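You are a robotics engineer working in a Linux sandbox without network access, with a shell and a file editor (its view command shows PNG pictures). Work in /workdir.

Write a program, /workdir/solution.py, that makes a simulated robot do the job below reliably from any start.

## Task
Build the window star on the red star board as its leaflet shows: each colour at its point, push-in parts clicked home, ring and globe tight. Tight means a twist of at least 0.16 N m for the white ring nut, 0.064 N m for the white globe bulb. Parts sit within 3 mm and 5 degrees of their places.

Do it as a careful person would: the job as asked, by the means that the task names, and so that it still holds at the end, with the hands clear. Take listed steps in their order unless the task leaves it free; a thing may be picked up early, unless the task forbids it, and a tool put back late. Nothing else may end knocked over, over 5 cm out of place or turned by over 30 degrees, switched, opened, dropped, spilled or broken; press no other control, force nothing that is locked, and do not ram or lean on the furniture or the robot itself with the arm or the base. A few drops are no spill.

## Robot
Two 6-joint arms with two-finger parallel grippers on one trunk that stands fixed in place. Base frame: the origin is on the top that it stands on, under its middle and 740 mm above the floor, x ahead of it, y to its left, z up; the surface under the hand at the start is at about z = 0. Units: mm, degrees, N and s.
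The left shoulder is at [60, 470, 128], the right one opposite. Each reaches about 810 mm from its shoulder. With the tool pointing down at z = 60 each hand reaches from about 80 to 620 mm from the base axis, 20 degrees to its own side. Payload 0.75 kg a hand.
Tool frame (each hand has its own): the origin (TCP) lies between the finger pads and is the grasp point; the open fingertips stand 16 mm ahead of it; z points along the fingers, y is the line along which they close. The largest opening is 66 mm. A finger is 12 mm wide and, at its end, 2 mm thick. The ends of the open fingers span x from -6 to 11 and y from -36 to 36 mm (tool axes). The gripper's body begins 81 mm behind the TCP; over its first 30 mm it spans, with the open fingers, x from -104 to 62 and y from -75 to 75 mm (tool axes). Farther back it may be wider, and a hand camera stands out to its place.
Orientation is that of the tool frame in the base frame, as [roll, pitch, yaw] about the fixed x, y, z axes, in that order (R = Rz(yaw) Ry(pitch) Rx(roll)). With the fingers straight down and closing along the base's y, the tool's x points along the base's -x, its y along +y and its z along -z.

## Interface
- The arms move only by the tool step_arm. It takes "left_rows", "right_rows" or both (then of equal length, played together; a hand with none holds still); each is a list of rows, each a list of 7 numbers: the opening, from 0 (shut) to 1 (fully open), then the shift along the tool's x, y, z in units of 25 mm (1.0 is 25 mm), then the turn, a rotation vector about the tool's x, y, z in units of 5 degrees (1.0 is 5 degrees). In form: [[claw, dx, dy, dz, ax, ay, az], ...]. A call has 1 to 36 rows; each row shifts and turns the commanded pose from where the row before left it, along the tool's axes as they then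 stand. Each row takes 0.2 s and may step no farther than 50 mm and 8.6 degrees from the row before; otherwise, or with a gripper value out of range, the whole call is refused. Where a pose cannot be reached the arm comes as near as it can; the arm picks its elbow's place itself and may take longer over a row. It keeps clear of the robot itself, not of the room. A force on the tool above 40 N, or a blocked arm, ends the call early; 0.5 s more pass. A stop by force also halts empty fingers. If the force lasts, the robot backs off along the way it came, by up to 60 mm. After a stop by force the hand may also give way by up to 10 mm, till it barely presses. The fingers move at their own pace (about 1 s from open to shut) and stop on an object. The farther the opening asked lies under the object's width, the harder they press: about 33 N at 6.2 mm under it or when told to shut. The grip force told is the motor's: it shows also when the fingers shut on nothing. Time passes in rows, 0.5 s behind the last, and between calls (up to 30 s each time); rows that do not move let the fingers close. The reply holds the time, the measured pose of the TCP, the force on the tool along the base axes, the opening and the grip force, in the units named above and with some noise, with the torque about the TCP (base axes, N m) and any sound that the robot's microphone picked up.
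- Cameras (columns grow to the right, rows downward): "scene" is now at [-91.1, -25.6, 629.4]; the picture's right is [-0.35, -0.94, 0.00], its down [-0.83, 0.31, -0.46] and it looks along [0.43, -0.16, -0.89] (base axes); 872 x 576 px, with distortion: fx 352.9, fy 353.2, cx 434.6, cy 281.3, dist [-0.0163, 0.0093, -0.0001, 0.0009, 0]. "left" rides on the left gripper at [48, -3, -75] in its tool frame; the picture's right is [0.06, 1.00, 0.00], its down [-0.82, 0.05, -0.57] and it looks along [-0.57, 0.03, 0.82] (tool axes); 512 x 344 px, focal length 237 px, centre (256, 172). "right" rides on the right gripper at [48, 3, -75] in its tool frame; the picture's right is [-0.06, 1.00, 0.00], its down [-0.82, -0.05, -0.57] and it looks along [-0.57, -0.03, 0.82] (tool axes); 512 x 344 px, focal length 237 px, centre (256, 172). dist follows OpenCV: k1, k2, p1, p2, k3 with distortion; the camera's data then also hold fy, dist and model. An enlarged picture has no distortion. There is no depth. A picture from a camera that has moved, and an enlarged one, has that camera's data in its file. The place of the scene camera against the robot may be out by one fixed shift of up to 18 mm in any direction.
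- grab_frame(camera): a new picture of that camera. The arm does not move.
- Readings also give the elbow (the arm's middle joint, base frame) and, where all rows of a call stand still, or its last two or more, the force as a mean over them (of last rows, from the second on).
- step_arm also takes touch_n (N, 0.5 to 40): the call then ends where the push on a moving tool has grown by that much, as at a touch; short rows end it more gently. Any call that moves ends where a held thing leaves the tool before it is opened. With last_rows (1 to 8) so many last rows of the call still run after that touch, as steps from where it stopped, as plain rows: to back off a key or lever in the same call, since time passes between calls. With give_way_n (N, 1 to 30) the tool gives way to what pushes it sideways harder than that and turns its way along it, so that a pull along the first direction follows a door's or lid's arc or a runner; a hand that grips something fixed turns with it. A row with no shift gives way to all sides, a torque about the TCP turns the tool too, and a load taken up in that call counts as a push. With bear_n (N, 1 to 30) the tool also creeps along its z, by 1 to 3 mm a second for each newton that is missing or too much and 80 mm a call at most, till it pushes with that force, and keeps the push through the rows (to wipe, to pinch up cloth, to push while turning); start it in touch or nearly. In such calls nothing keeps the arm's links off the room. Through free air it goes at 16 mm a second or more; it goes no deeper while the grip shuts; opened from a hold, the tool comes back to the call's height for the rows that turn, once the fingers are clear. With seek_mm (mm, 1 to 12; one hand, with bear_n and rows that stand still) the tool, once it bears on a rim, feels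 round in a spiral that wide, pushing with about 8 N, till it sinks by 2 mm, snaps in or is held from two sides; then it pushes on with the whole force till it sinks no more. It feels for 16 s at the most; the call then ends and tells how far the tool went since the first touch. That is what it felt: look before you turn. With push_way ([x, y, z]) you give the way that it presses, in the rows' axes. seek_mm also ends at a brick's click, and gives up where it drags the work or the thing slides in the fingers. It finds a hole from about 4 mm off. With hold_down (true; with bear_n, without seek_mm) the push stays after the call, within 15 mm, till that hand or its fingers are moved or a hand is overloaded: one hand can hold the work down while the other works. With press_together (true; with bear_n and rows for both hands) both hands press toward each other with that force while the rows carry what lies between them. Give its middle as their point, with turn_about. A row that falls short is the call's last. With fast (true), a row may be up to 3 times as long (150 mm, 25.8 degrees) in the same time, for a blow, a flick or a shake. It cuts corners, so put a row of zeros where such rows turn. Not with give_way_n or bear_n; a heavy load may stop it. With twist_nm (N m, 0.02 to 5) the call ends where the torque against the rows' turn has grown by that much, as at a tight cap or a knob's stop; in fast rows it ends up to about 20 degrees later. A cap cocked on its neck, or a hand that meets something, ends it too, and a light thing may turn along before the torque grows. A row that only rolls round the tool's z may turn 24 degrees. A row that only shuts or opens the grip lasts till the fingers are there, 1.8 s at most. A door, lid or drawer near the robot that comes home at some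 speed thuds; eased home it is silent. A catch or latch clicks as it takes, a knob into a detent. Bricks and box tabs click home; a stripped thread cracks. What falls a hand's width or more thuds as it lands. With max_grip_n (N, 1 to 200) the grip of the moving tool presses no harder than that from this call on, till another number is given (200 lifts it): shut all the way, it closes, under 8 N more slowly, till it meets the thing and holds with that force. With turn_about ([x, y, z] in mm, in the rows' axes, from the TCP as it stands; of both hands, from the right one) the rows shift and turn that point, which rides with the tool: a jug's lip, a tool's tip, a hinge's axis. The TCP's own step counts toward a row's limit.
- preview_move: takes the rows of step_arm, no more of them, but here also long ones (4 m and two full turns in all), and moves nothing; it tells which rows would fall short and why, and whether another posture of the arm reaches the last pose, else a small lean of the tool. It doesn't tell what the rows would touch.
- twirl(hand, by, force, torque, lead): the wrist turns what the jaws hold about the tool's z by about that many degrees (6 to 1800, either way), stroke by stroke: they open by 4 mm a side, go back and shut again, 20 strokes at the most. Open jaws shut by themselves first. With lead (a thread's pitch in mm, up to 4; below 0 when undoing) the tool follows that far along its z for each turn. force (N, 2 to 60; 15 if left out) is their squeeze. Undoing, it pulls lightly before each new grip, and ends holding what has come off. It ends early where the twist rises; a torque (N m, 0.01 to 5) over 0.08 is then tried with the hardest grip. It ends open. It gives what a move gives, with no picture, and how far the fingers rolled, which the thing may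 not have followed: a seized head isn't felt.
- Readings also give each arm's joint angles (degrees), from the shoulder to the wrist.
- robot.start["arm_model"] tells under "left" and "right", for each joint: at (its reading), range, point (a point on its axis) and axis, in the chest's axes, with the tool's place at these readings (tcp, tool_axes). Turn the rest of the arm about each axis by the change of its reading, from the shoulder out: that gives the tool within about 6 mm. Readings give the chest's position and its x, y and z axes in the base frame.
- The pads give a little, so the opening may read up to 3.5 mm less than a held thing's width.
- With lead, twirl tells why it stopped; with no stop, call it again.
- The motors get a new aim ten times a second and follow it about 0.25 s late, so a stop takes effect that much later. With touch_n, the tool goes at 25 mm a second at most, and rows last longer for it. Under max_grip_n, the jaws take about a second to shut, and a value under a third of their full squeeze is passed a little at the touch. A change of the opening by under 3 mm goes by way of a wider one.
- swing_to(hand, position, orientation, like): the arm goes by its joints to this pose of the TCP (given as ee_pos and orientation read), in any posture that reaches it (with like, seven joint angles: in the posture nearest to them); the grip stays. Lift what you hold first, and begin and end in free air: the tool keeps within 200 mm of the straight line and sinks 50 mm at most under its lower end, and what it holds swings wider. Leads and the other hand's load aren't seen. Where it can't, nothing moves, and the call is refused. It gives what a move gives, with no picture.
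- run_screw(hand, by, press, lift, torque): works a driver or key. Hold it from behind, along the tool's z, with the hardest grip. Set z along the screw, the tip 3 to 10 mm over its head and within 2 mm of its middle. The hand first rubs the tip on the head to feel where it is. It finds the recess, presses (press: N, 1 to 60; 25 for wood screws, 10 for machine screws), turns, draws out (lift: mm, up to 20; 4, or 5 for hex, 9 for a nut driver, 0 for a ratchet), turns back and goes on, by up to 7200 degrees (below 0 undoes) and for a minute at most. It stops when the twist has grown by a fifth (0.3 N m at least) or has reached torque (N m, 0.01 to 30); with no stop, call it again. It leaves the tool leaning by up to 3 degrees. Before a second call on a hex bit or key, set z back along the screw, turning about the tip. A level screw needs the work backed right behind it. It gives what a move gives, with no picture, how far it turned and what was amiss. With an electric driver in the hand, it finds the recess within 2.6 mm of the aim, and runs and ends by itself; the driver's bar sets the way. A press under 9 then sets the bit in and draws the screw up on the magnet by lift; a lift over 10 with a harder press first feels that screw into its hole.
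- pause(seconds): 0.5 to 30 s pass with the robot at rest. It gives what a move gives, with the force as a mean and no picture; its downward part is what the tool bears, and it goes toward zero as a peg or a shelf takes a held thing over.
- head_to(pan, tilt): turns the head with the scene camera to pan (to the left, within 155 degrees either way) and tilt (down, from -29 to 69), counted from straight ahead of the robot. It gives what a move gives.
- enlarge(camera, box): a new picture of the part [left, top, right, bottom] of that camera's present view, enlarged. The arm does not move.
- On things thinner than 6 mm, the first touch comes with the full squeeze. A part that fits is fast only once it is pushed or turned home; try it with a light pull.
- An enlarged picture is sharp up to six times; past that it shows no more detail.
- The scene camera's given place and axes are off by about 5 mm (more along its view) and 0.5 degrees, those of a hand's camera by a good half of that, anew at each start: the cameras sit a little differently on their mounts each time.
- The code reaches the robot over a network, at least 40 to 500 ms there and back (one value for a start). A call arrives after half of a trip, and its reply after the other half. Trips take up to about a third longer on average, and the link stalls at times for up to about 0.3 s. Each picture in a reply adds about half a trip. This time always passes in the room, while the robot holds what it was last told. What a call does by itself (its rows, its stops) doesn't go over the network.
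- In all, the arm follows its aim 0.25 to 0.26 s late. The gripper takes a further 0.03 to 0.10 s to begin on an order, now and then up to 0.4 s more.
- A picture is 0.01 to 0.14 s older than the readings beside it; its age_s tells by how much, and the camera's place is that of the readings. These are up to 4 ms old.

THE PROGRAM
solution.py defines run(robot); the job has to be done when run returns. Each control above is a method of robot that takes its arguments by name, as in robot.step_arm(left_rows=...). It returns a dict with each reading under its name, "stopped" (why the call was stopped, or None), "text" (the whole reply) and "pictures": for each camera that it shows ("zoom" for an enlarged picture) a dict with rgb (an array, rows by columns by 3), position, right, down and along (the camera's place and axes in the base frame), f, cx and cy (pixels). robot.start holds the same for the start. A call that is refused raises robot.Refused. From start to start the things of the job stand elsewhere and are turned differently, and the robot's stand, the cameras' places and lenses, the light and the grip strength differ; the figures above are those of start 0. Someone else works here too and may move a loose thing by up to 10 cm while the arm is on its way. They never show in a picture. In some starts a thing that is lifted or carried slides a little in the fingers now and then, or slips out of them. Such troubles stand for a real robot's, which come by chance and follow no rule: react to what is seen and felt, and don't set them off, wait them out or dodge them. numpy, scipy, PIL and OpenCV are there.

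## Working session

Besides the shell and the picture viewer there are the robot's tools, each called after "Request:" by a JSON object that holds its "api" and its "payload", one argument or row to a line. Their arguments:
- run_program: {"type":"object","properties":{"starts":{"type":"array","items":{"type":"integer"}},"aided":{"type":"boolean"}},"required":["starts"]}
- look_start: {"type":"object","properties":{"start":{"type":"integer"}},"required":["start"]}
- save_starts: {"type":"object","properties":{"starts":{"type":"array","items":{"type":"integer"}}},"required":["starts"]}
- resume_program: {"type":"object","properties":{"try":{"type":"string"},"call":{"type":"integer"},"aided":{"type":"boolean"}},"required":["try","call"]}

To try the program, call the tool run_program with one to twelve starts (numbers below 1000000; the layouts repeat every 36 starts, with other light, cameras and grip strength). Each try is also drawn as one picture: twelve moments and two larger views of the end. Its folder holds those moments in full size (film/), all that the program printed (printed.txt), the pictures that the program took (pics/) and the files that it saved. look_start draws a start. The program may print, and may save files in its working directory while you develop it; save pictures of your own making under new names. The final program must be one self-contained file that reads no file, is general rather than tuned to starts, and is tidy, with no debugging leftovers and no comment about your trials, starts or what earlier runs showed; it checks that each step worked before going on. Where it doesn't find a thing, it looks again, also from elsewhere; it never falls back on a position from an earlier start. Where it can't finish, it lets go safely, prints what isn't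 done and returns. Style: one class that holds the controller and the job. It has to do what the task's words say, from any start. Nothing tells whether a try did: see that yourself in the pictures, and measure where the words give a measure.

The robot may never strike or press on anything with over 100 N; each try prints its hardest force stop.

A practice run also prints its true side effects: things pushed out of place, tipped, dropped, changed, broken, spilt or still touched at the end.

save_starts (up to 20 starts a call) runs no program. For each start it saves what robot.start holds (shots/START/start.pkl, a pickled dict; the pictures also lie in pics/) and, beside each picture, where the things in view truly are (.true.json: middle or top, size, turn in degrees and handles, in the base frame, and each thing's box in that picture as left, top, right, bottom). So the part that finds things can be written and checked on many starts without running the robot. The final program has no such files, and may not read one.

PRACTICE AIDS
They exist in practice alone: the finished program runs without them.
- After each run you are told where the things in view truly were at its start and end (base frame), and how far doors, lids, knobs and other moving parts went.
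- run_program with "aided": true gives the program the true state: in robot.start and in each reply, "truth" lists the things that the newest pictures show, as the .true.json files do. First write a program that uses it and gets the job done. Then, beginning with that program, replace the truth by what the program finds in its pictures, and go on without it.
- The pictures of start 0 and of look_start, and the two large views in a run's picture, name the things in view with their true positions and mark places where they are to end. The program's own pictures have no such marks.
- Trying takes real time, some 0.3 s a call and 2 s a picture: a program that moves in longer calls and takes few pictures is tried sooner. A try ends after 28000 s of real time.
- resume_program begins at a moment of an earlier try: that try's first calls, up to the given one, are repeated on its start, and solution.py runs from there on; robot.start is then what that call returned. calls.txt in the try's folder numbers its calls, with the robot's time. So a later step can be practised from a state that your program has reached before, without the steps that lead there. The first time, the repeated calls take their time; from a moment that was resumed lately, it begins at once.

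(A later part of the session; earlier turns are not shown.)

```bash
cd /workdir && cat src/g_control.py
```

```text
# ---------------------------------------------------------------- the job


class Trouble(Exception):
    """A step did not work out."""


class StarBuilder:
    """The controller and the job."""

    def __init__(self, robot):
        self.robot = robot
        self.reading = robot.start
        self.arms = {hand: new_arm(robot.start, hand) for hand in SIDE}
        self.balance = {camera: np.ones(3) for camera in ("scene", *SIDE)}
        self.overview = None
        self.scene_fix = np.eye(4)
        self.board = None
        self.parts = []
        self.failed = []
        self.last_seen = None
        self.heard = Counter()

    # ------------------------------------------------------------ moving

    def call(self, control, **arguments):
        try:
            reply = getattr(self.robot, control)(**arguments)
        except self.robot.Refused as refusal:
            raise Trouble(str(refusal)) from refusal
        self.heard.update(re.findall("[a-z]+", str(reply.get("heard") or "")))
        if "clock" in reply:
            self.reading = reply
            for hand, arm in self.arms.items():
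                arm["read"] = read_pose(reply, hand)
        D.call(self, control, arguments, reply)  #dev
        return reply

    def joints(self, hand):
        return backward(self.arms[hand], self.arms[hand]["read"])

    def tool(self, hand):
        return tool_at(self.arms[hand], self.joints(hand))

    def width(self, hand):
        return self.reading[f"{hand}_gripper_width"]

    def load(self, hand):
        """What the shoulder joint bears beyond the arm's weight, as an upward force on the tool."""
        arm, force = self.arms[hand], np.array(self.reading[f"{hand}_wrist_force"])
        wrist = carry(arm["read"], -Z * arm["hand"]) - arm["shoulder"]
        return force[2] - force[:2] @ wrist[:2] * wrist[2] / (wrist[:2] @ wrist[:2])

    def follow(self, hand, path, pace, free=True, rest=0, **options):
        """Drives the joints through a list of readings at up to `pace` mm a row.

        Each joint is aimed ahead by its friction. `free` says that the move ends in free air,
        where the slack of the joints can be measured anew.
        """
        arm, last = self.arms[hand], self.joints(hand)
        aims = [arm["aim"]]
        for joints in path:
            arm["lead"] = np.clip(arm["lead"] + (joints - last) / 0.1, -1, 1)
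            start, end, last = aims[-1], forward(arm, joints + arm["slack"] + arm["lead"] * FRICTION), joints
            step = step_between(start, end)
            count = math.ceil(max(np.linalg.norm(step[:3]) / pace, np.linalg.norm(step[3:]) / 8.4, 1))
            aims += [moved(start, step * (k + 1) / count) for k in range(count)]
        aims += aims[-1:] * rest
        for first in range(0, len(aims) - 1, 36):
            part = aims[first:first + 37]
            steps = [inverse(start) @ end for start, end in zip(part, part[1:])]
            rows = [np.r_[arm["opening"] / FULL_OPENING, step[:3, 3] / 25, turn_of(step) / 5].tolist() for step in steps]
            stopped = self.call("step_arm", **{f"{hand}_rows": rows}, **options)["stopped"]
            if stopped:
                self.forget_aim(hand)
                raise Trouble(stopped)
        arm["aim"] = aims[-1]
        if free:
            self.learn_slack(hand, last)

    def learn_slack(self, hand, wanted):
        arm = self.arms[hand]
        arm["slack"] = np.clip(arm["slack"] + wanted - self.joints(hand), USUAL_SLACK - 2, USUAL_SLACK + 2)
        self.forget_aim(hand)

    def forget_aim(self, hand):
        """Reckons the aim anew from where the arm rests."""
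        arm = self.arms[hand]
        arm["aim"] = forward(arm, self.joints(hand) + arm["slack"] + arm["lead"] * FRICTION)

    def move(self, hand, goal, pace=20, **options):
        """Moves the tool along a straight line."""
        start = self.tool(hand)
        step = step_between(start, goal)
        count = math.ceil(max(np.linalg.norm(step[:3]) / (0.8 * pace), np.linalg.norm(step[3:]) / 7, 1))
        path = [joints_for(self.arms[hand], moved(start, step * (k + 1) / count)) for k in range(count)]
        if any(joints is None for joints in path):
            raise Trouble("out of reach")
        self.follow(hand, path, pace, **options)

    def swing(self, hand, stops):
        """Moves the joints evenly from posture to posture."""
        arm, path = self.arms[hand], [self.joints(hand)]
        for stop in stops:
            poses = [forward(arm, joints) for joints in np.linspace(path[-1], stop, 9)]
            steps = np.array([step_between(first, second) for first, second in zip(poses, poses[1:])])
            rows = max(np.linalg.norm(steps[:, :3], axis=1).max() / 4.5, np.linalg.norm(steps[:, 3:], axis=1).max())
            path += list(np.linspace(path[-1], stop, math.ceil(rows - 0.01) + 1)[1:])
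        self.follow(hand, path[1:], 48, rest=1)

    def roll(self, hand, degrees, pace, rest=0, **options):
        """Turns the last joint alone; tells whether a twist stopped it."""
        arm, count = self.arms[hand], max(math.ceil(abs(degrees) / pace), 1)
        rows = [[arm["opening"] / FULL_OPENING, 0, 0, 0, 0, 0, angle / 5] for angle in [degrees / count] * count + [0] * rest]
        stopped = self.call("step_arm", **{f"{hand}_rows": rows}, **options)["stopped"]
        arm["aim"] = arm["read"] if stopped else arm["aim"] @ pose_of(0 * X, turn(Z * degrees))
        return bool(stopped)

    def room(self, without=None):
        """All that the hands have to keep clear of."""
        balls = [balls_of(part["kind"], part["pose"]) for part in self.parts if part is not without]
        posts = [(0, 0, 55, 700)]
        for arm in self.arms.values():
            x, y, _ = arm["shoulder"] + arm["errors"][9:12]
            posts += [(x, y, 106, 10), (x, y, 68, 80), (x, y, 50, 150)]
        edge = [carry(self.board, [LEAFLET_FOOT, LEAFLET_END, 0] + turn(Y * LEAFLET_LEAN) @ Z * up) for up in range(0, 310, 15)]
        studs = [carry(self.board, pin + Z * 30) for pin in (*PINS, 0 * X)]
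        balls += [(*point, 7) for point in edge + studs] + [(*carry(self.board, (-40, y, 30)), 3) for y in (14, -14)]
        covered = any(part["kind"] == "star" and part["placed"] for part in self.parts)
        return {"board": self.board, "deck": STAR_TOP if covered else BOARD_TOP, "posts": posts, "balls": np.vstack(balls),
                "failed": self.failed}

    def travel(self, hand, goal):
        """Takes the tool, and what it holds, to a pose by a clear way."""
        arm, joints = self.arms[hand], joints_for(self.arms[hand], goal)
        if joints is None:
            raise Trouble("out of reach")
        part = arm["part"]
        load = None if part is None else balls_of(part["kind"], arm["held"])
        self.swing(hand, route(self.room(part), arm, self.joints(hand), joints, max(self.width(hand), arm["opening"]), load))

    def grip(self, hand, opening, squeeze=200):
        self.arms[hand]["opening"] = float(np.clip(opening, 0, FULL_OPENING))
        rows = [[self.arms[hand]["opening"] / FULL_OPENING, 0, 0, 0, 0, 0, 0]]
        self.call("step_arm", **{f"{hand}_rows": rows}, max_grip_n=squeeze)

    def lower(self, hand, goal, point, tolerance, rounds=3):
        """Brings the tool down in short steps, steering a point that rides with it onto its place.

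        The joints stick when they change direction, so they are kept going one way.
        """
        def miss():
            return carry(goal, point) - carry(self.tool(hand), point)

        for attempt in range(rounds):
            if attempt or miss()[2] > -12:
                self.move(hand, shifted(goal, Z * 18))
            self.move(hand, shifted(goal, Z * 7), 8, rest=1)
            self.arms[hand]["drags"].append(self.load(hand))
            for height in (5, 3.4, 2, 0.8, -0.2):
                self.move(hand, shifted(self.tool(hand), miss() + Z * height), rest=1)
                D.note('  lower', miss())  #dev
                if height <= 2 and np.linalg.norm(miss()[:2]) < tolerance + 0.2 * attempt:
                    return

    # ------------------------------------------------------------ looking

    def zoom(self, camera, view, centre, radius):
        """An enlarged picture of a ball round a point."""
        size = np.array(view["rgb"].shape[1::-1])
        pixels = project(view, centre + radius * np.r_[view["pose"][:3, :2].T, -view["pose"][:3, :2].T])
        half = size / 2 * np.clip((np.ptp(pixels, axis=0) / size).max(), 1 / 6, 1)
        middle = np.clip(project(view, centre), half, size - half)
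        box = [round(value) for value in (*(middle - half), *(middle + half))]
        return self.call("enlarge", camera=camera, box=box)["pictures"]["zoom"]

    def turn_head(self, pan, tilt):
        self.call("head_to", pan=pan, tilt=tilt)
        self.overview = self.call("grab_frame", camera="scene")["pictures"]["scene"]

    def scene_view(self, centre, radius):
        wide = make_view(self.overview, self.scene_fix @ picture_pose(self.overview))
        picture = self.zoom("scene", wide, centre, radius)
        return make_view(picture, self.scene_fix @ picture_pose(picture), self.balance["scene"])

    def hand_view(self, hand, centre=None, radius=None):
        """A picture from a hand's camera, enlarged round a point if one is given."""
        arm = self.arms[hand]
        if centre is None:
            picture = self.call("grab_frame", camera=hand)["pictures"][hand]
        else:
            wide = make_view(arm["picture"], self.tool(hand) @ true_mount(arm))
            picture = self.zoom(hand, wide, centre, radius)
        arm["read"] = shifted(picture_pose(picture), -arm["camera_shift"]) @ inverse(arm["mount"])
        view = make_view(picture, self.tool(hand) @ true_mount(arm), self.balance[hand])
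        view["cover"] = finger_cover(view, self.tool(hand), self.width(hand))
        return view

    def rebalance(self, camera, view):
        gains = white_balance(view["rgb"])
        if gains is not None:
            self.balance[camera] = self.balance[camera] * gains
            view.update(rgb=view["rgb"] * gains.astype(np.float32), maps={})

    def find_board(self):
        """Finds the board, and levels the scene camera by it."""
        if self.board is not None: return  #dev
        self.turn_head(-15, 52)
        view = make_view(self.overview, picture_pose(self.overview))
        self.rebalance("scene", view)
        patches = blobs(cv2.morphologyEx(colour_map(view, "board"), cv2.MORPH_CLOSE, np.ones((3, 3))) > 0.5, 300)
        for patch in patches[:3]:
            centre = on_level(view, patch, BOARD_TOP).mean(axis=0)
            close = self.scene_view(centre, 170)
            self.rebalance("scene", close)
            found = max((fit([close], BOARD, pose_of(centre - Z * BOARD_TOP, turn(Z * yaw)), [20, 20, 20, 1, 1, 15],
                             [8, 6, 4, 2, 1, 1]) for yaw in (0, -20, 20)), key=lambda found: found["count"])
            if found["share"] < 0.5:
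                continue
            views = [close] + [self.scene_view(carry(found["pose"], Y * side), 190) for side in (300, -300)]
            found = fit(views, BOARD_AND_MAT, found["pose"], [20, 20, 20, 1, 1, 3], [4, 2, 1, 1, 0.6, 0.6])
            self.board = pose_of(found["pose"][:3, 3] * [1, 1, 0], turn(Z * bearing(found["pose"][:3, 0])))
            self.scene_fix, self.last_seen = self.board @ inverse(found["pose"]), self.board[:3, 3]
            D.note('board', found["pose"][:3, 3], turn_of(found["pose"]), found["share"])  #dev
            return
        raise Trouble("the star board is not in sight")

    def sight_board(self, hand, view, doubt=1.0):
        """Where this hand's camera sees the board; None if it does not."""
        arm = self.arms[hand]
        spreads = [spread for spread in (8, 5, 3, 2) if spread <= 2 * doubt] + [1, 0.6, 0.6]
        found = fit([view], BOARD, self.board, doubt * np.array([3, 3, 3, 0.7, 0.7, 0.7]), spreads)
        D.note('sight', step_between(self.board, found["pose"]), found["share"], found["count"])  #dev
        if found["share"] < 0.5 or found["count"] < 30:
            return None
        seen = inverse(view["pose"]) @ found["pose"]
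        arm["sightings"].append({"joints": self.joints(hand), "seen": seen,
                                 "weight": weight_of(found, [0.4, 0.4, 0.4, 0.15, 0.15, 0.15])})
        for _ in range(2):
            calibrate(arm, self.board)
        view["pose"] = self.tool(hand) @ true_mount(arm)
        return view["pose"] @ seen

    def sight_fingers(self, hand, view):
        """Measures where the camera sits on the hand."""
        arm = self.arms[hand]
        inside = dict(view, pose=true_mount(arm), cover=0 * view["cover"])
        found = fit([inside], finger_drawing(self.width(hand)), np.eye(4), [3, 3, 3, 0.3, 0.3, 0.3], [3, 2, 1, 0.5, 0.4])
        D.note('fingers', step_between(np.eye(4), found["pose"]), found["share"])  #dev
        if found["share"] > 0.6:
            arm["sightings"].append({"joints": None, "seen": inverse(inside["pose"]) @ found["pose"],
                                     "weight": weight_of(found, [0.2, 0.2, 0.2, 0.2, 0.2, 0.2])})
            calibrate(arm, self.board)
            view["pose"] = self.tool(hand) @ true_mount(arm)
            view["cover"] = finger_cover(view, self.tool(hand), self.width(hand))

    def calibrate_arm(self, hand):
        """Looks at the board from several sides."""
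        arm = self.arms[hand]
        outward = bearing(self.board[:3, 3] - arm["shoulder"])
        beyond = max(np.linalg.norm((self.board[:3, 3] - arm["shoulder"])[:2]) - 500, 0)
        for back, height, tilt, roll in ((0, 150, 0, 0), (20, 125, 5, -70), (-30, 110, 0, 70), (130, 125, 20, 0)):
            position = self.board[:3, 3] - heading(outward) * (back + 0.35 * beyond) + Z * height
            rotation = turn(Z * outward) @ turn(Y * -(tilt + 0.14 * beyond)) @ DOWN @ turn(Z * roll)
            self.travel(hand, pose_of(position, rotation))
            view = self.hand_view(hand)
            self.rebalance(hand, view)
            self.sight_fingers(hand, view)
            self.sight_board(hand, view, 6 if len(arm["sightings"]) < 4 else 2)

    def park(self, hand):
        """Takes an arm out of the head camera's sight and out of the other arm's way."""
        arm = self.arms[hand]
        goal = pose_of(arm["shoulder"] + [190, 0, 200], DOWN)
        if self.board is None:
            self.swing(hand, [joints_for(arm, goal)])
        elif np.abs(step_between(self.tool(hand), goal)).max() > 25:
            self.travel(hand, goal)

    def use(self, hand):
        self.park("left" if hand == "right" else "right")
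        if not self.arms[hand]["sightings"]:
            self.calibrate_arm(hand)

    def loose(self, kind):
        return [part for part in self.parts if part["kind"] == kind and not part["placed"]]

    def doubts(self, part):
        """How often a grip has failed at this part's place."""
        return sum(np.linalg.norm(carry(tool, PINCH) - part["pose"][:3, 3]) < 18 for tool in self.failed)

    def survey(self):
        """Looks the bench over with the head camera until all loose parts are accounted for."""
        for hand in self.arms:
            self.park(hand)
        self.parts = [part for part in self.parts if part["placed"]]
        wanted = Counter(place["kind"] for place in STEPS) - Counter(part["kind"] for part in self.parts)
        room, found, shift = self.room(), [], 25 * heading(140 * len(self.failed)) * bool(self.failed)
        for tile, radius in [((10, 290, 20), 240), *((tile, 140) for tile in TILES), ((0, 0, 20), 300)]:
            sure = [part for part in found if part["merit"] > 0.88]
            kinds = [kind for kind in wanted - Counter(part["kind"] for part in sure) if (kind == "star") == (radius > 200)]
            if kinds:
                view = self.scene_view(carry(self.board, tile) + shift, radius)
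                D.dump('tile', view)  #dev
                seen = find_parts(room, view, kinds, self.parts + sure)
                for part in seen:
                    part["merit"] -= 0.1 * max(self.doubts(part) - 1, 0)
                found = distinct(found + seen)
        for part in found:
            wanted[part["kind"]] -= 1
            if wanted[part["kind"]] >= 0 or part["merit"] > 0.88:
                self.parts.append(part)
        D.parts(self)  #dev

    def look_round(self, kind, point, distance, radius):
        """Looks for a part round a point with the nearer hand's camera; returns it, or None."""
        hand = "right" if point[1] < 60 else "left"
        tool = plan_look(self.room(), self.arms[hand], point, distance)
        if tool is None:
            return None
        self.use(hand)
        self.arms[hand]["opening"] = FULL_OPENING
        self.travel(hand, tool)
        view = self.hand_view(hand, point, radius)
        seen = find_parts(self.room(), view, [kind], [part for part in self.parts if part["placed"] or part["kind"] != kind])
        D.note('round', kind, point, [(round(p["merit"], 2), p["pose"][:3, 3], D.err(kind, p["pose"])) for p in seen]); D.dump('round_' + kind, view, pose=seen[0]["pose"] if seen else pose_of(point))  #dev
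        return max(seen, key=lambda part: part["merit"] - np.linalg.norm(part["pose"][:3, 3] - point) / 200, default=None)

    def search(self, kind, last_seen):
        """Looks for a part with the head camera, then with the hands' cameras."""
        self.survey()
        if any(part["merit"] > 0.65 and self.doubts(part) < 3 for part in self.loose(kind)):
            return
        points = [carry(self.board, (x, y, 20)) for x in (100, -50, -200) for y in range(-480, 400, 165)]
        for point in [last_seen, *sorted(points, key=lambda point: np.linalg.norm(point - last_seen))]:
            part = self.look_round(kind, point * [1, 1, 0] + Z * 25, 270, 125)
            if part and part["merit"] > 0.7:
                self.parts = [other for other in self.parts if other["placed"] or not overlap(part, other)] + [part]
                if self.doubts(part) < 3 or part["merit"] > 0.88:
                    return
```

```bash
cd /workdir && cat src/h_job.py && cat exp/devtail.py && cat exp/none.py
```

```text
    # ------------------------------------------------------------ taking and placing

    def close_view(self, hand, kind, centre, margin):
        """A hand's picture that a part fills."""
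        shape = SHAPES[kind]
        if kind == "star":
            return self.hand_view(hand)
        return self.hand_view(hand, centre, max(shape["high"], shape["radius"]) + margin)

    def look_at(self, hand, part):
        """Measures a part from close by; returns (merit, pose)."""
        kind = part["kind"]
        view = self.close_view(hand, kind, part["pose"][:3, 3], 20)
        score, pose = max((refit(view, kind, pose) for pose in (part["pose"], *part["others"])), key=lambda found: found[0])
        D.note('look', kind, step_between(part["pose"], pose), score, D.err(kind, pose)); D.dump('look_' + kind, view, pose=pose, prior=part["pose"])  #dev
        return score, pose

    def grasp(self, hand, part, tool):
        """Lowers the open fingers round a part and shuts them."""
        arm = self.arms[hand]
        hold = arm["hold"]
        self.move(hand, shifted(tool, Z * 14))
        self.lower(hand, tool, hold["pinch"], 1.0, 1)
        miss = carry(tool, hold["pinch"]) - carry(self.tool(hand), hold["pinch"])
        self.move(hand, shifted(self.tool(hand), miss - Z * np.clip(self.doubts(part) - 1, 0, 2)), free=False)
        self.grip(hand, 0, 8)
        arm["held"] = inverse(self.tool(hand)) @ part["pose"]
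        self.grip(hand, 0)
        D.note('grip', self.width(hand), step_between(inverse(tool) @ part["pose"], arm["held"]), D.err(part["kind"], part["pose"]))  #dev
        if not 0.6 * hold["width"] < self.width(hand) < hold["width"] + 6:
            raise Trouble("the fingers did not close on the part")

    def take(self, plan):
        """Picks a part up; returns False instead if it lies so that another grip is called for."""
        hand, part, grip = plan["hand"], plan["part"], plan["grip"]
        arm, planned = self.arms[hand], part["pose"]
        arm.update(hold=plan["hold"], opening=plan["hold"]["opening"])
        self.failed.append(planned @ grip)
        self.travel(hand, hover_over(planned @ grip))
        score, pose = self.look_at(hand, part)
        if score < 0.5:
            raise Trouble("the part is not where it was")
        part.update(pose=pose, others=[], merit=1.0)
        as_planned = not differ(part["kind"], planned, pose)
        if as_planned:
            self.grasp(hand, part, pose @ grip)
            arm["part"] = part
            self.move(hand, shifted(self.tool(hand), Z * 40))
        self.failed.pop()
        return as_planned

    def measure_held(self, hand, view):
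        """Finds how the part sits in the fingers, where it may have slid or turned."""
        arm = self.arms[hand]
        kind = arm["part"]["kind"]
        inside = dict(view, pose=true_mount(arm), cover=view["cover"] * (kind == "star"))
        found = fit_held(inside, kind, arm["held"])
        D.note('held', step_between(arm["held"], found["pose"]), found["share"], D.err(kind, self.tool(hand) @ found["pose"])); D.dump('held_' + kind, inside, pose=found["pose"], prior=arm["held"])  #dev
        if found["share"] < 0.2:
            raise Trouble("the part cannot be made out in the fingers")
        arm["held"] = found["pose"]

    def sight_place(self, hand, place, put):
        """Measures the held part and its place with the same camera; returns how far the place seems shifted."""
        arm, kind = self.arms[hand], place["kind"]
        hover = shifted(put, Z * (place["entry"] + 22))
        if place["socket"] is None:
            self.travel(hand, hover)
            view, seat, board = self.hand_view(hand), place["poses"][0][:3, 3], None
            if kind != "star":
                cover_up(view, SHAPES[kind], self.tool(hand) @ arm["held"], 4)
                board = self.sight_board(hand, view)
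                view = self.close_view(hand, kind, (self.tool(hand) @ arm["held"])[:3, 3], 12)
            self.measure_held(hand, view)
            return np.zeros(3) if board is None else carry(board, seat) - carry(self.board, seat)
        shape, centre = place["socket"][0], carry(self.board, place["socket"][1])
        self.travel(hand, plan_peek(self.room(arm["part"]), arm, hover, centre + shape["edges"][0]))
        view = self.close_view(hand, kind, 0.75 * (self.tool(hand) @ arm["held"])[:3, 3] + 0.25 * centre, 17)
        self.measure_held(hand, view)
        cover_up(view, SHAPES[kind], self.tool(hand) @ arm["held"])
        found = max((fit([view], shape, pose_of(centre + shift), [2, 2, 0.5, 0.5, 0.5, 0.1], [1, 0.6, 0.4, 0.25, 0.2], pose_of(centre))
                     for shift in (0 * X, *(2 * heading(angle) for angle in range(0, 360, 60)))),
                    key=lambda found: found["count"])
        D.note('mouth', found["pose"][:3, 3] - centre, found["share"], found["count"]); D.dump('mouth_' + kind, view, pose=found["pose"], shape=shape)  #dev
        return found["pose"][:3, 3] - centre if found["count"] > 25 else np.zeros(3)

    def press(self, hand, goal, tip, entry, force):
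        """Slides the held part down until it clicks or withstands a force; returns its height above the goal.

        Where the part resists, the joints are aimed so that the push goes straight down. On the rim of
        its place it is pushed more lightly and rocked a little.
        """
        def height():
            return (carry(self.tool(hand), tip) - carry(goal, tip))[2]

        arm, push, rocking, clicks = self.arms[hand], 0.0, 0.0, self.heard["snap"]
        drag = np.median(arm["drags"][-7:])
        for count in range(50):
            before = height()
            stride = 5 if 8 < before < entry - 5 else 2.5
            joints = joints_for(arm, shifted(goal, rocking * heading(110 * count) + Z * (before - stride)))
            self.follow(hand, [joints + give(arm, joints) * push], 48, free=False)
            load, on_rim, rocking = self.load(hand) - drag, height() > max(entry - 3, 7), 0.0
            D.note('  push', push, carry(self.tool(hand), tip) - carry(goal, tip), load, D.near(arm["part"]["kind"], goal @ arm["held"]) if arm["part"] else '')  #dev
            if self.heard["snap"] > clicks or height() < -9:
                break
            if before - height() > 0.8:
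                push = min(push, max(load - 1, 0))
                if load < 1.5 and height() > entry:
                    self.learn_slack(hand, joints)
            elif load > (min(1.5 * force, 11) if on_rim else force):
                break
            elif load > 1.5:
                push, rocking = push + (2 if push < 6 else 4), 1.2 * on_rim
            else:
                arm["slack"][1] += 0.25
        return height()

    def ease(self, hand, push=0.0):
        """Takes the push off, down to a rest."""
        arm, joints = self.arms[hand], self.joints(hand)
        arm["lead"] = np.zeros(6)
        self.follow(hand, [joints + give(arm, joints) * push], 15, free=False)

    def let_go(self, hand):
        """Opens the fingers while they still bear down a little, and lifts them clear."""
        arm = self.arms[hand]
        self.ease(hand, 2)
        if arm["part"]:
            arm["part"]["pose"], arm["part"] = self.tool(hand) @ arm["held"], None
        self.grip(hand, arm["hold"]["opening"])
        self.move(hand, hover_over(self.tool(hand)))

    def insert(self, hand, place, put):
        """Sets the held part on its place, pushes it home, lets go and looks whether it stays."""
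        arm, kind, entry = self.arms[hand], place["kind"], place["entry"]
        part, planned = arm["part"], arm["held"]
        for attempt in range(6):
            shift = self.sight_place(hand, place, put) + 0.7 * math.sqrt(max(attempt - 1, 0)) * heading(137 * (attempt + len(self.failed)))
            seats = [shifted(self.board @ pose, shift) for pose in place["poses"]]
            if differ(kind, planned, arm["held"]):
                put, planned = plan_put(self.room(part), arm, seats, entry + 22)[1], arm["held"]
                if put is None:
                    break
                continue
            seat = seated(kind, put @ arm["held"], seats)
            goal, clicks = seat @ inverse(arm["held"]), self.heard["snap"]
            tip = carry(arm["held"], Z * (0 if kind == "fuse" else SHAPES[kind]["low"]))
            self.lower(hand, shifted(goal, Z * (entry + 2)), tip, 0.6)
            height = self.press(hand, goal, tip, entry, place["force"])
            D.note('PRESSED', kind, attempt, height, self.heard["snap"] - clicks)  #dev
            if self.heard["snap"] > clicks if place["force"] == FIRM else height < 5:
                part.update(placed=True, place=place, turned=0.0)
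                self.let_go(hand)
                part["pose"] = seat
                part["placed"] = place["force"] == FIRM or self.look_at(hand, part)[0] > 0.3
                if part["placed"]:
                    return
                raise Trouble("the part did not stay on its place")
            self.ease(hand)
            self.move(hand, shifted(self.tool(hand), Z * (entry + 15 - height)))
        self.failed += [put] * (put is not None)
        raise Trouble("the part does not go home")

    def set_down(self, hand, put, goal):
        """Puts the held part down on the bench."""
        arm, kind = self.arms[hand], self.arms[hand]["part"]["kind"]
        self.travel(hand, shifted(put, Z * 25))
        tool = seated(kind, put @ arm["held"], [goal]) @ inverse(arm["held"])
        self.lower(hand, shifted(tool, Z * 4), PINCH, 2.0, 1)
        self.press(hand, tool, PINCH, 2, 2.5)
        self.let_go(hand)

    def put_aside(self, hand):
        arm = self.arms[hand]
        room = self.room(arm["part"])
        _, put, goal = plan_put(room, arm, [pose for pose, _ in stopovers(room, arm["part"]["kind"])], 25)
        if put is None:
            put = pose_of(stopovers(room, "nut")[0][0][:3, 3], DOWN)
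            lowest = min(carry(put @ arm["held"], SHAPES[arm["part"]["kind"]]["hull"])[:, 2].min(), put[2, 3] - 16)
            put = shifted(put, Z * (put[2, 3] - 6 - lowest))
            goal = put @ arm["held"]
        self.set_down(hand, put, goal)

    def clicks_owed(self):
        """How many of the parts that clicked home have been heard to pop loose again."""
        pushed_in = sum(part["placed"] and part["place"]["force"] == FIRM for part in self.parts)
        return pushed_in - self.heard["snap"] + self.heard["pop"]

    def press_again(self, places):
        """Pushes on the parts at these places for as long as a click is owed."""
        for part in filter(None, map(self.part_on, places)):
            plan = self.plan_move(part, part["pose"], [part["pose"]], 25) if self.clicks_owed() > 0 else NO_PLAN
            if plan is not NO_PLAN:
                hand, tool = plan["hand"], part["pose"] @ plan["grip"]
                D.note('AGAIN', part["kind"], self.clicks_owed())  #dev
                self.use(hand)
                self.arms[hand].update(hold=plan["hold"], opening=plan["hold"]["opening"])
                self.travel(hand, hover_over(tool))
                self.grasp(hand, part, tool)
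                self.press(hand, self.tool(hand), PINCH, 0, 0.7 * FIRM)
                self.let_go(hand)

    # ------------------------------------------------------------ screwing

    def tighten(self, hand, twist):
        """Turns on in small steps until the part withstands twice a twist, or the fingers slip; tells whether it is tight."""
        twists = []
        self.grip(hand, 0)
        while len(twists) < 20 and sum(twists[-3:]) < 3 * 2 * twist:
            self.roll(hand, 1.8, 10, rest=3)
            twists.append(self.reading[f"{hand}_moment"][2] - WRIST_DRAG)
        D.note('  tighten', np.array(twists))  #dev
        return len(twists) < 20 or np.mean(twists[-6:]) > 1.2 * twist

    def screw(self, hand, part):
        """Turns a part down its thread, stroke by stroke, until it is tight."""
        arm, hold, place = self.arms[hand], HOLDS[part["kind"]], part["place"]
        self.use(hand)
        for _ in range(9):
            sunk = min(part["turned"] / 360 * PITCH, place["thread"])
            joints = joints_for(arm, pose_of(part["pose"][:3, 3] + Z * (hold["height"] + hold["pinch"][2] - sunk), DOWN))
            tool = tool_at(arm, np.r_[joints[:5], -167 * arm["side"]])
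            arm["opening"] = hold["opening"]
            if np.abs(step_between(self.tool(hand), tool)).max() > 12:
                self.travel(hand, shifted(tool, Z * 30))
            miss = step_between(self.tool(hand), tool)
            if np.linalg.norm(miss[:2]) > 1.4 or abs(miss[2]) > 2.5:
                self.lower(hand, tool, hold["pinch"], 0.7, 2)
            self.ease(hand)
            self.grip(hand, 0, 15)
            if self.width(hand) < 0.8 * hold["width"]:
                part["placed"] = False
                raise Trouble("the part has come off its thread")
            joints = self.joints(hand)
            self.ease(hand, 5)
            stopped = self.roll(hand, 304, 10, twist_nm=0.11)
            part["turned"] += (self.joints(hand)[5] - joints[5]) * arm["side"]
            D.note('stroke', stopped, part["turned"], self.width(hand), step_between(tool, self.tool(hand))[:3], D.near(part["kind"], part["pose"]))  #dev
            tight = stopped and self.tighten(hand, place["twist"])
            if tight and part["turned"] / 360 * PITCH > 0.6 * place["thread"]:
                part.update(tight=True, pose=shifted(part["pose"], -Z * place["thread"]))
                self.grip(hand, hold["opening"])
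                self.move(hand, hover_over(self.tool(hand)))
                return
            if tight:
                self.roll(hand, (joints[5] - self.joints(hand)[5]) * arm["side"] - 8, 10)
                part["turned"] = 0.0
            self.ease(hand)
            self.grip(hand, hold["opening"])
            self.roll(hand, (joints[5] - self.joints(hand)[5]) * arm["side"], 23)
        part["placed"] = False
        raise Trouble("the thread does not take")

    # ------------------------------------------------------------ the order of work

    def plan_move(self, part, pose, goals, lift, holds=HOLDS):
        """The best way for either hand to take a part from a pose to one of these goals."""
        room, best = self.room(part), NO_PLAN
        for hand, bias in (("right", 0), ("left", 2)):
            if best["cost"] > 6 and part["kind"] in holds:
                plan = plan_transfer(room, self.arms[hand], part["kind"], holds[part["kind"]], pose, goals, lift)
                best = min(best, dict(plan, cost=plan["cost"] + bias, hand=hand, part=part, rest=None), key=cost_of)
        return best

    def plan_stopover(self, part, onward):
        """The best way to put a part down elsewhere; onward gives the cost of going on from there."""
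        best = NO_PLAN
        for (holds, toll), (pose, rest) in itertools.product(((HOLDS, 4), (SPARE_HOLDS, 7)), stopovers(self.room(part), part["kind"])):
            plan = self.plan_move(part, part["pose"], [pose], 25, holds) if toll < best["cost"] else NO_PLAN
            if plan["cost"] + toll < best["cost"]:
                best = min(best, dict(plan, cost=plan["cost"] + toll + onward(rest), rest=rest), key=cost_of)
        return best

    def choose(self, place):
        """The best next move towards filling a place: straight there, or by a stopover."""
        def straight(part, pose):
            return self.plan_move(part, pose, goals, place["entry"] + 22)

        def trusted(plan):
            return plan["cost"] + (0 if plan is NO_PLAN else 20 * max(0.85 - plan["part"]["merit"], 0) + 2 * self.doubts(plan["part"]))

        goals, best = [self.board @ pose for pose in place["poses"]], NO_PLAN
        parts = sorted(self.loose(place["kind"]), key=lambda part: np.linalg.norm(part["pose"][:3, 3] - goals[0][:3, 3]))
        for part in parts:
            if trusted(best) > 3:
                best = min(best, straight(part, part["pose"]), key=trusted)
        for part in parts:
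            if best["cost"] > 14:
                best = min(best, self.plan_stopover(part, lambda rest: straight(part, rest)["cost"]), key=trusted)
        if best is NO_PLAN:
            self.failed += [pose_of(part["pose"][:3, 3]) for part in parts]
            raise Trouble("no hand can get at the part")
        return best

    def advance(self, place):
        """Makes one move towards filling a place."""
        kind = place["kind"]
        if not self.loose(kind):
            raise Trouble("the part is nowhere to be seen")
        plan = self.choose(place)
        hand, part = plan["hand"], plan["part"]
        self.last_seen = part["pose"][:3, 3]
        D.note('PLAN', part["kind"], hand, plan["cost"], part["pose"][:3, 3], 'tilts', *[round(angle_between(a[:3, 2], -Z)) for a in (-part["pose"], part["pose"] @ plan["grip"], plan["put"])], 'open', plan["hold"]["opening"], 'rest', None if plan["rest"] is None else plan["rest"][:3, 3], 'merit', part["merit"], len(part["others"]))  #dev
        self.use(hand)
        if not self.take(plan):
            return
        if plan["rest"] is None:
            self.insert(hand, place, plan["put"])
            self.press_again([place] * 2 * (place["force"] == FIRM))
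        else:
            self.set_down(hand, plan["put"], plan["goal"])
            part["pose"] = plan["rest"]

    def free_hands(self):
        """Puts down what is still held, opens the fingers and lifts them clear."""
        for hand, arm in self.arms.items():
            for _ in range(3):
                try:
                    if arm["part"] and not arm["part"]["placed"] and self.width(hand) > 0.25 * arm["hold"]["width"]:
                        self.move(hand, shifted(self.tool(hand), Z * 20))
                        self.put_aside(hand)
                    elif arm["part"]:
                        arm["part"], self.last_seen = None, self.tool(hand)[:3, 3]
                    if self.tool(hand)[2, 3] < 150:
                        self.grip(hand, max(arm["opening"], self.width(hand) + 12))
                        self.move(hand, hover_over(self.tool(hand)))
                    break
                except Trouble as trouble:
                    print(f"While freeing the {hand} hand: {trouble}.")

    def part_on(self, place):
        return next((part for part in self.parts if part["placed"] and part["place"] is place), None)

    def done(self, place):
        part = self.part_on(place)
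        return part is not None and (place["twist"] is None or part.get("tight", False))

    def fill(self, place):
        """Works on a place until it is done; after any trouble it looks the bench over and goes on."""
        troubled = False
        for _ in range(16):
            try:
                if troubled and self.part_on(place) is None:
                    self.search(place["kind"], self.last_seen)
                troubled = False
                if self.part_on(place) is None:
                    self.advance(place)
                elif not self.done(place):
                    self.screw("right", self.part_on(place))
                for layer in LAYERS:
                    if place is layer[-1] and self.done(place):
                        self.press_again(layer[::-1])
            except Trouble as trouble:
                print(f"{NAMES[place['kind']]}: {trouble}.")
                D.note('TROUBLE', place["kind"], trouble)  #dev
                troubled = True
                self.free_hands()
            if self.done(place):
                D.state(self, f'DONE {place["kind"]} {D.near(place["kind"], self.part_on(place)["pose"])}')  #dev
                return
        raise Trouble(f"gave up on the {NAMES[place['kind']]}")

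    def build(self):
        try:
            for hand in self.arms:
                self.park(hand)
            self.find_board()
            self.survey()
            for place in STEPS:
                if self.done(place): continue  #dev
                self.fill(place)
        except Trouble as trouble:
            print(f"Stopped: {trouble}.")
        self.free_hands()
        for hand in self.arms:
            try:
                self.park(hand)
            except Trouble as trouble:
                print(f"The {hand} hand could not be parked: {trouble}.")
        missing = Counter(NAMES[place["kind"]] for place in STEPS if not self.done(place))
        missing += Counter({"part that popped loose": self.clicks_owed()})
        print("Not done: " + ", ".join(f"{count} {name}" for name, count in missing.items()) if missing else "The star is built.")
        D.note('END', dict(missing), dict(self.heard))  #dev


def run(robot):
    StarBuilder(robot).build()


import pickle, time, re, os
np.set_printoptions(precision=2, suppress=True, linewidth=200)
class Abort(Exception): pass
class D:
    troubles=0; max_troubles=8; max_clock=2000
    f=None; seen=[]; n=0; clock=0; log=[]; truth={}; t0=time.time(); b=None
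    @staticmethod
    def note(*a):
        if D.f is None: D.f=open('log.txt','a',buffering=1)
        if a[0]=='TROUBLE': D.troubles+=1
        if a[0] in('PLAN','round') and (D.troubles>D.max_troubles or D.clock>D.max_clock):
            print('ABORT',file=D.f); raise Abort('dev cap')
        print(f'[{D.n} {D.clock:.0f}s]',*[round(float(x),2) if isinstance(x,(float,np.floating)) else x for x in a],file=D.f)
    @staticmethod
    def call(b,name,k,r):
        D.n+=1; D.clock=r.get('clock',D.clock); D.b=b
        for t in r.get('truth') or []: D.truth[(t['name'],t.get('id'))]=t
        D.last_truth=r.get('truth') or getattr(D,'last_truth',[])
        extra={k:v for k,v in r.items() if not k.startswith(('left','right','chest','head')) and k not in('text','clock','truth','pictures') and v is not None}
        if 'clock' in r and (extra or name in('twirl',) or 'bear_n' in k): D.note('  >',name,extra,r['text'].split('clock')[0].strip()[:400])
        with open('calls.pkl','ab') as f:
            pickle.dump((name,k,{a:v for a,v in r.items() if a!='pictures'},{h:(m['errors'],m['slack'],m['lead']) for h,m in b.arms.items()}),f)
    @staticmethod
    def state(b,tag=''):
        d={k:v for k,v in b.__dict__.items() if k not in('robot',)}; d['_steps']=STEPS
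        pickle.dump(d,open(f'state{D.n}.pkl','wb')); D.note('STATE',tag)
    @staticmethod
    def kindof(name):
        w=name.split(); return {'globe':'globe','push-in':w[0]}.get(w[1],w[-1])
    @staticmethod
    def true(kind,pose):
        off=D.b.board@pose_of([-373.3,84.7,0]); c=[(carry(off,t['centre']),t) for t in getattr(D,'last_truth',[]) if D.kindof(t['name'])==kind]
        c=[x for x in c if np.linalg.norm(x[0]-pose[:3,3])<45]
        return min(c,key=lambda x:np.linalg.norm(x[0]-pose[:3,3])) if c else None
    @staticmethod
    def err(kind,pose):
        t=D.true(kind,pose); return '' if t is None else f"err {(pose[:3,3]-t[0]).round(1)} tilt {angle_between(Z,pose[:3,2]):.0f}/{t[1]['tilt']}"
    @staticmethod
    def near(kind,pose):
        t=D.true(kind,pose); return '' if t is None else f"T {[int(x) for x in t[1]['centre']]} {t[1]['tilt']} {t[1]['yaw']:.0f}"
    @staticmethod
    def dump(tag,view,**k):
        v=dict(view,maps={},rgb=cv2.imencode('.jpg',np.clip(view['rgb'],0,255).astype(np.uint8),[1,97])[1],cover=None if view['cover'] is None else cv2.imencode('.png',view['cover'])[1])
        pickle.dump(dict(view=v,board=D.b.board,**k),open(f'v{D.n:04d}_{tag}.pkl','wb'))
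    @staticmethod
    def restore(b,path):
        b.__dict__.update(pickle.load(open(path,'rb'))); old=b.__dict__.pop('_steps',[]); [p.update(place=STEPS[[q is p['place'] for q in old].index(True)]) for p in b.parts if 'place' in p]; D.b=b; D.last_truth=b.robot.start.get('truth') or b.reading.get('truth') or []; D.n=int(re.findall(r'state(\d+)',path)[0])
    @staticmethod
    def parts(b):
        D.note('SURVEY',len(b.parts),'; '.join(f"{p['kind']} {p['pose'][:3,3].round().astype(int)} m{p['merit']:.2f} t{angle_between(Z,p['pose'][:3,2]):.0f}{'+'*len(p['others'])}" for p in b.parts if not p['placed']))
        D.state(b,'survey')
```

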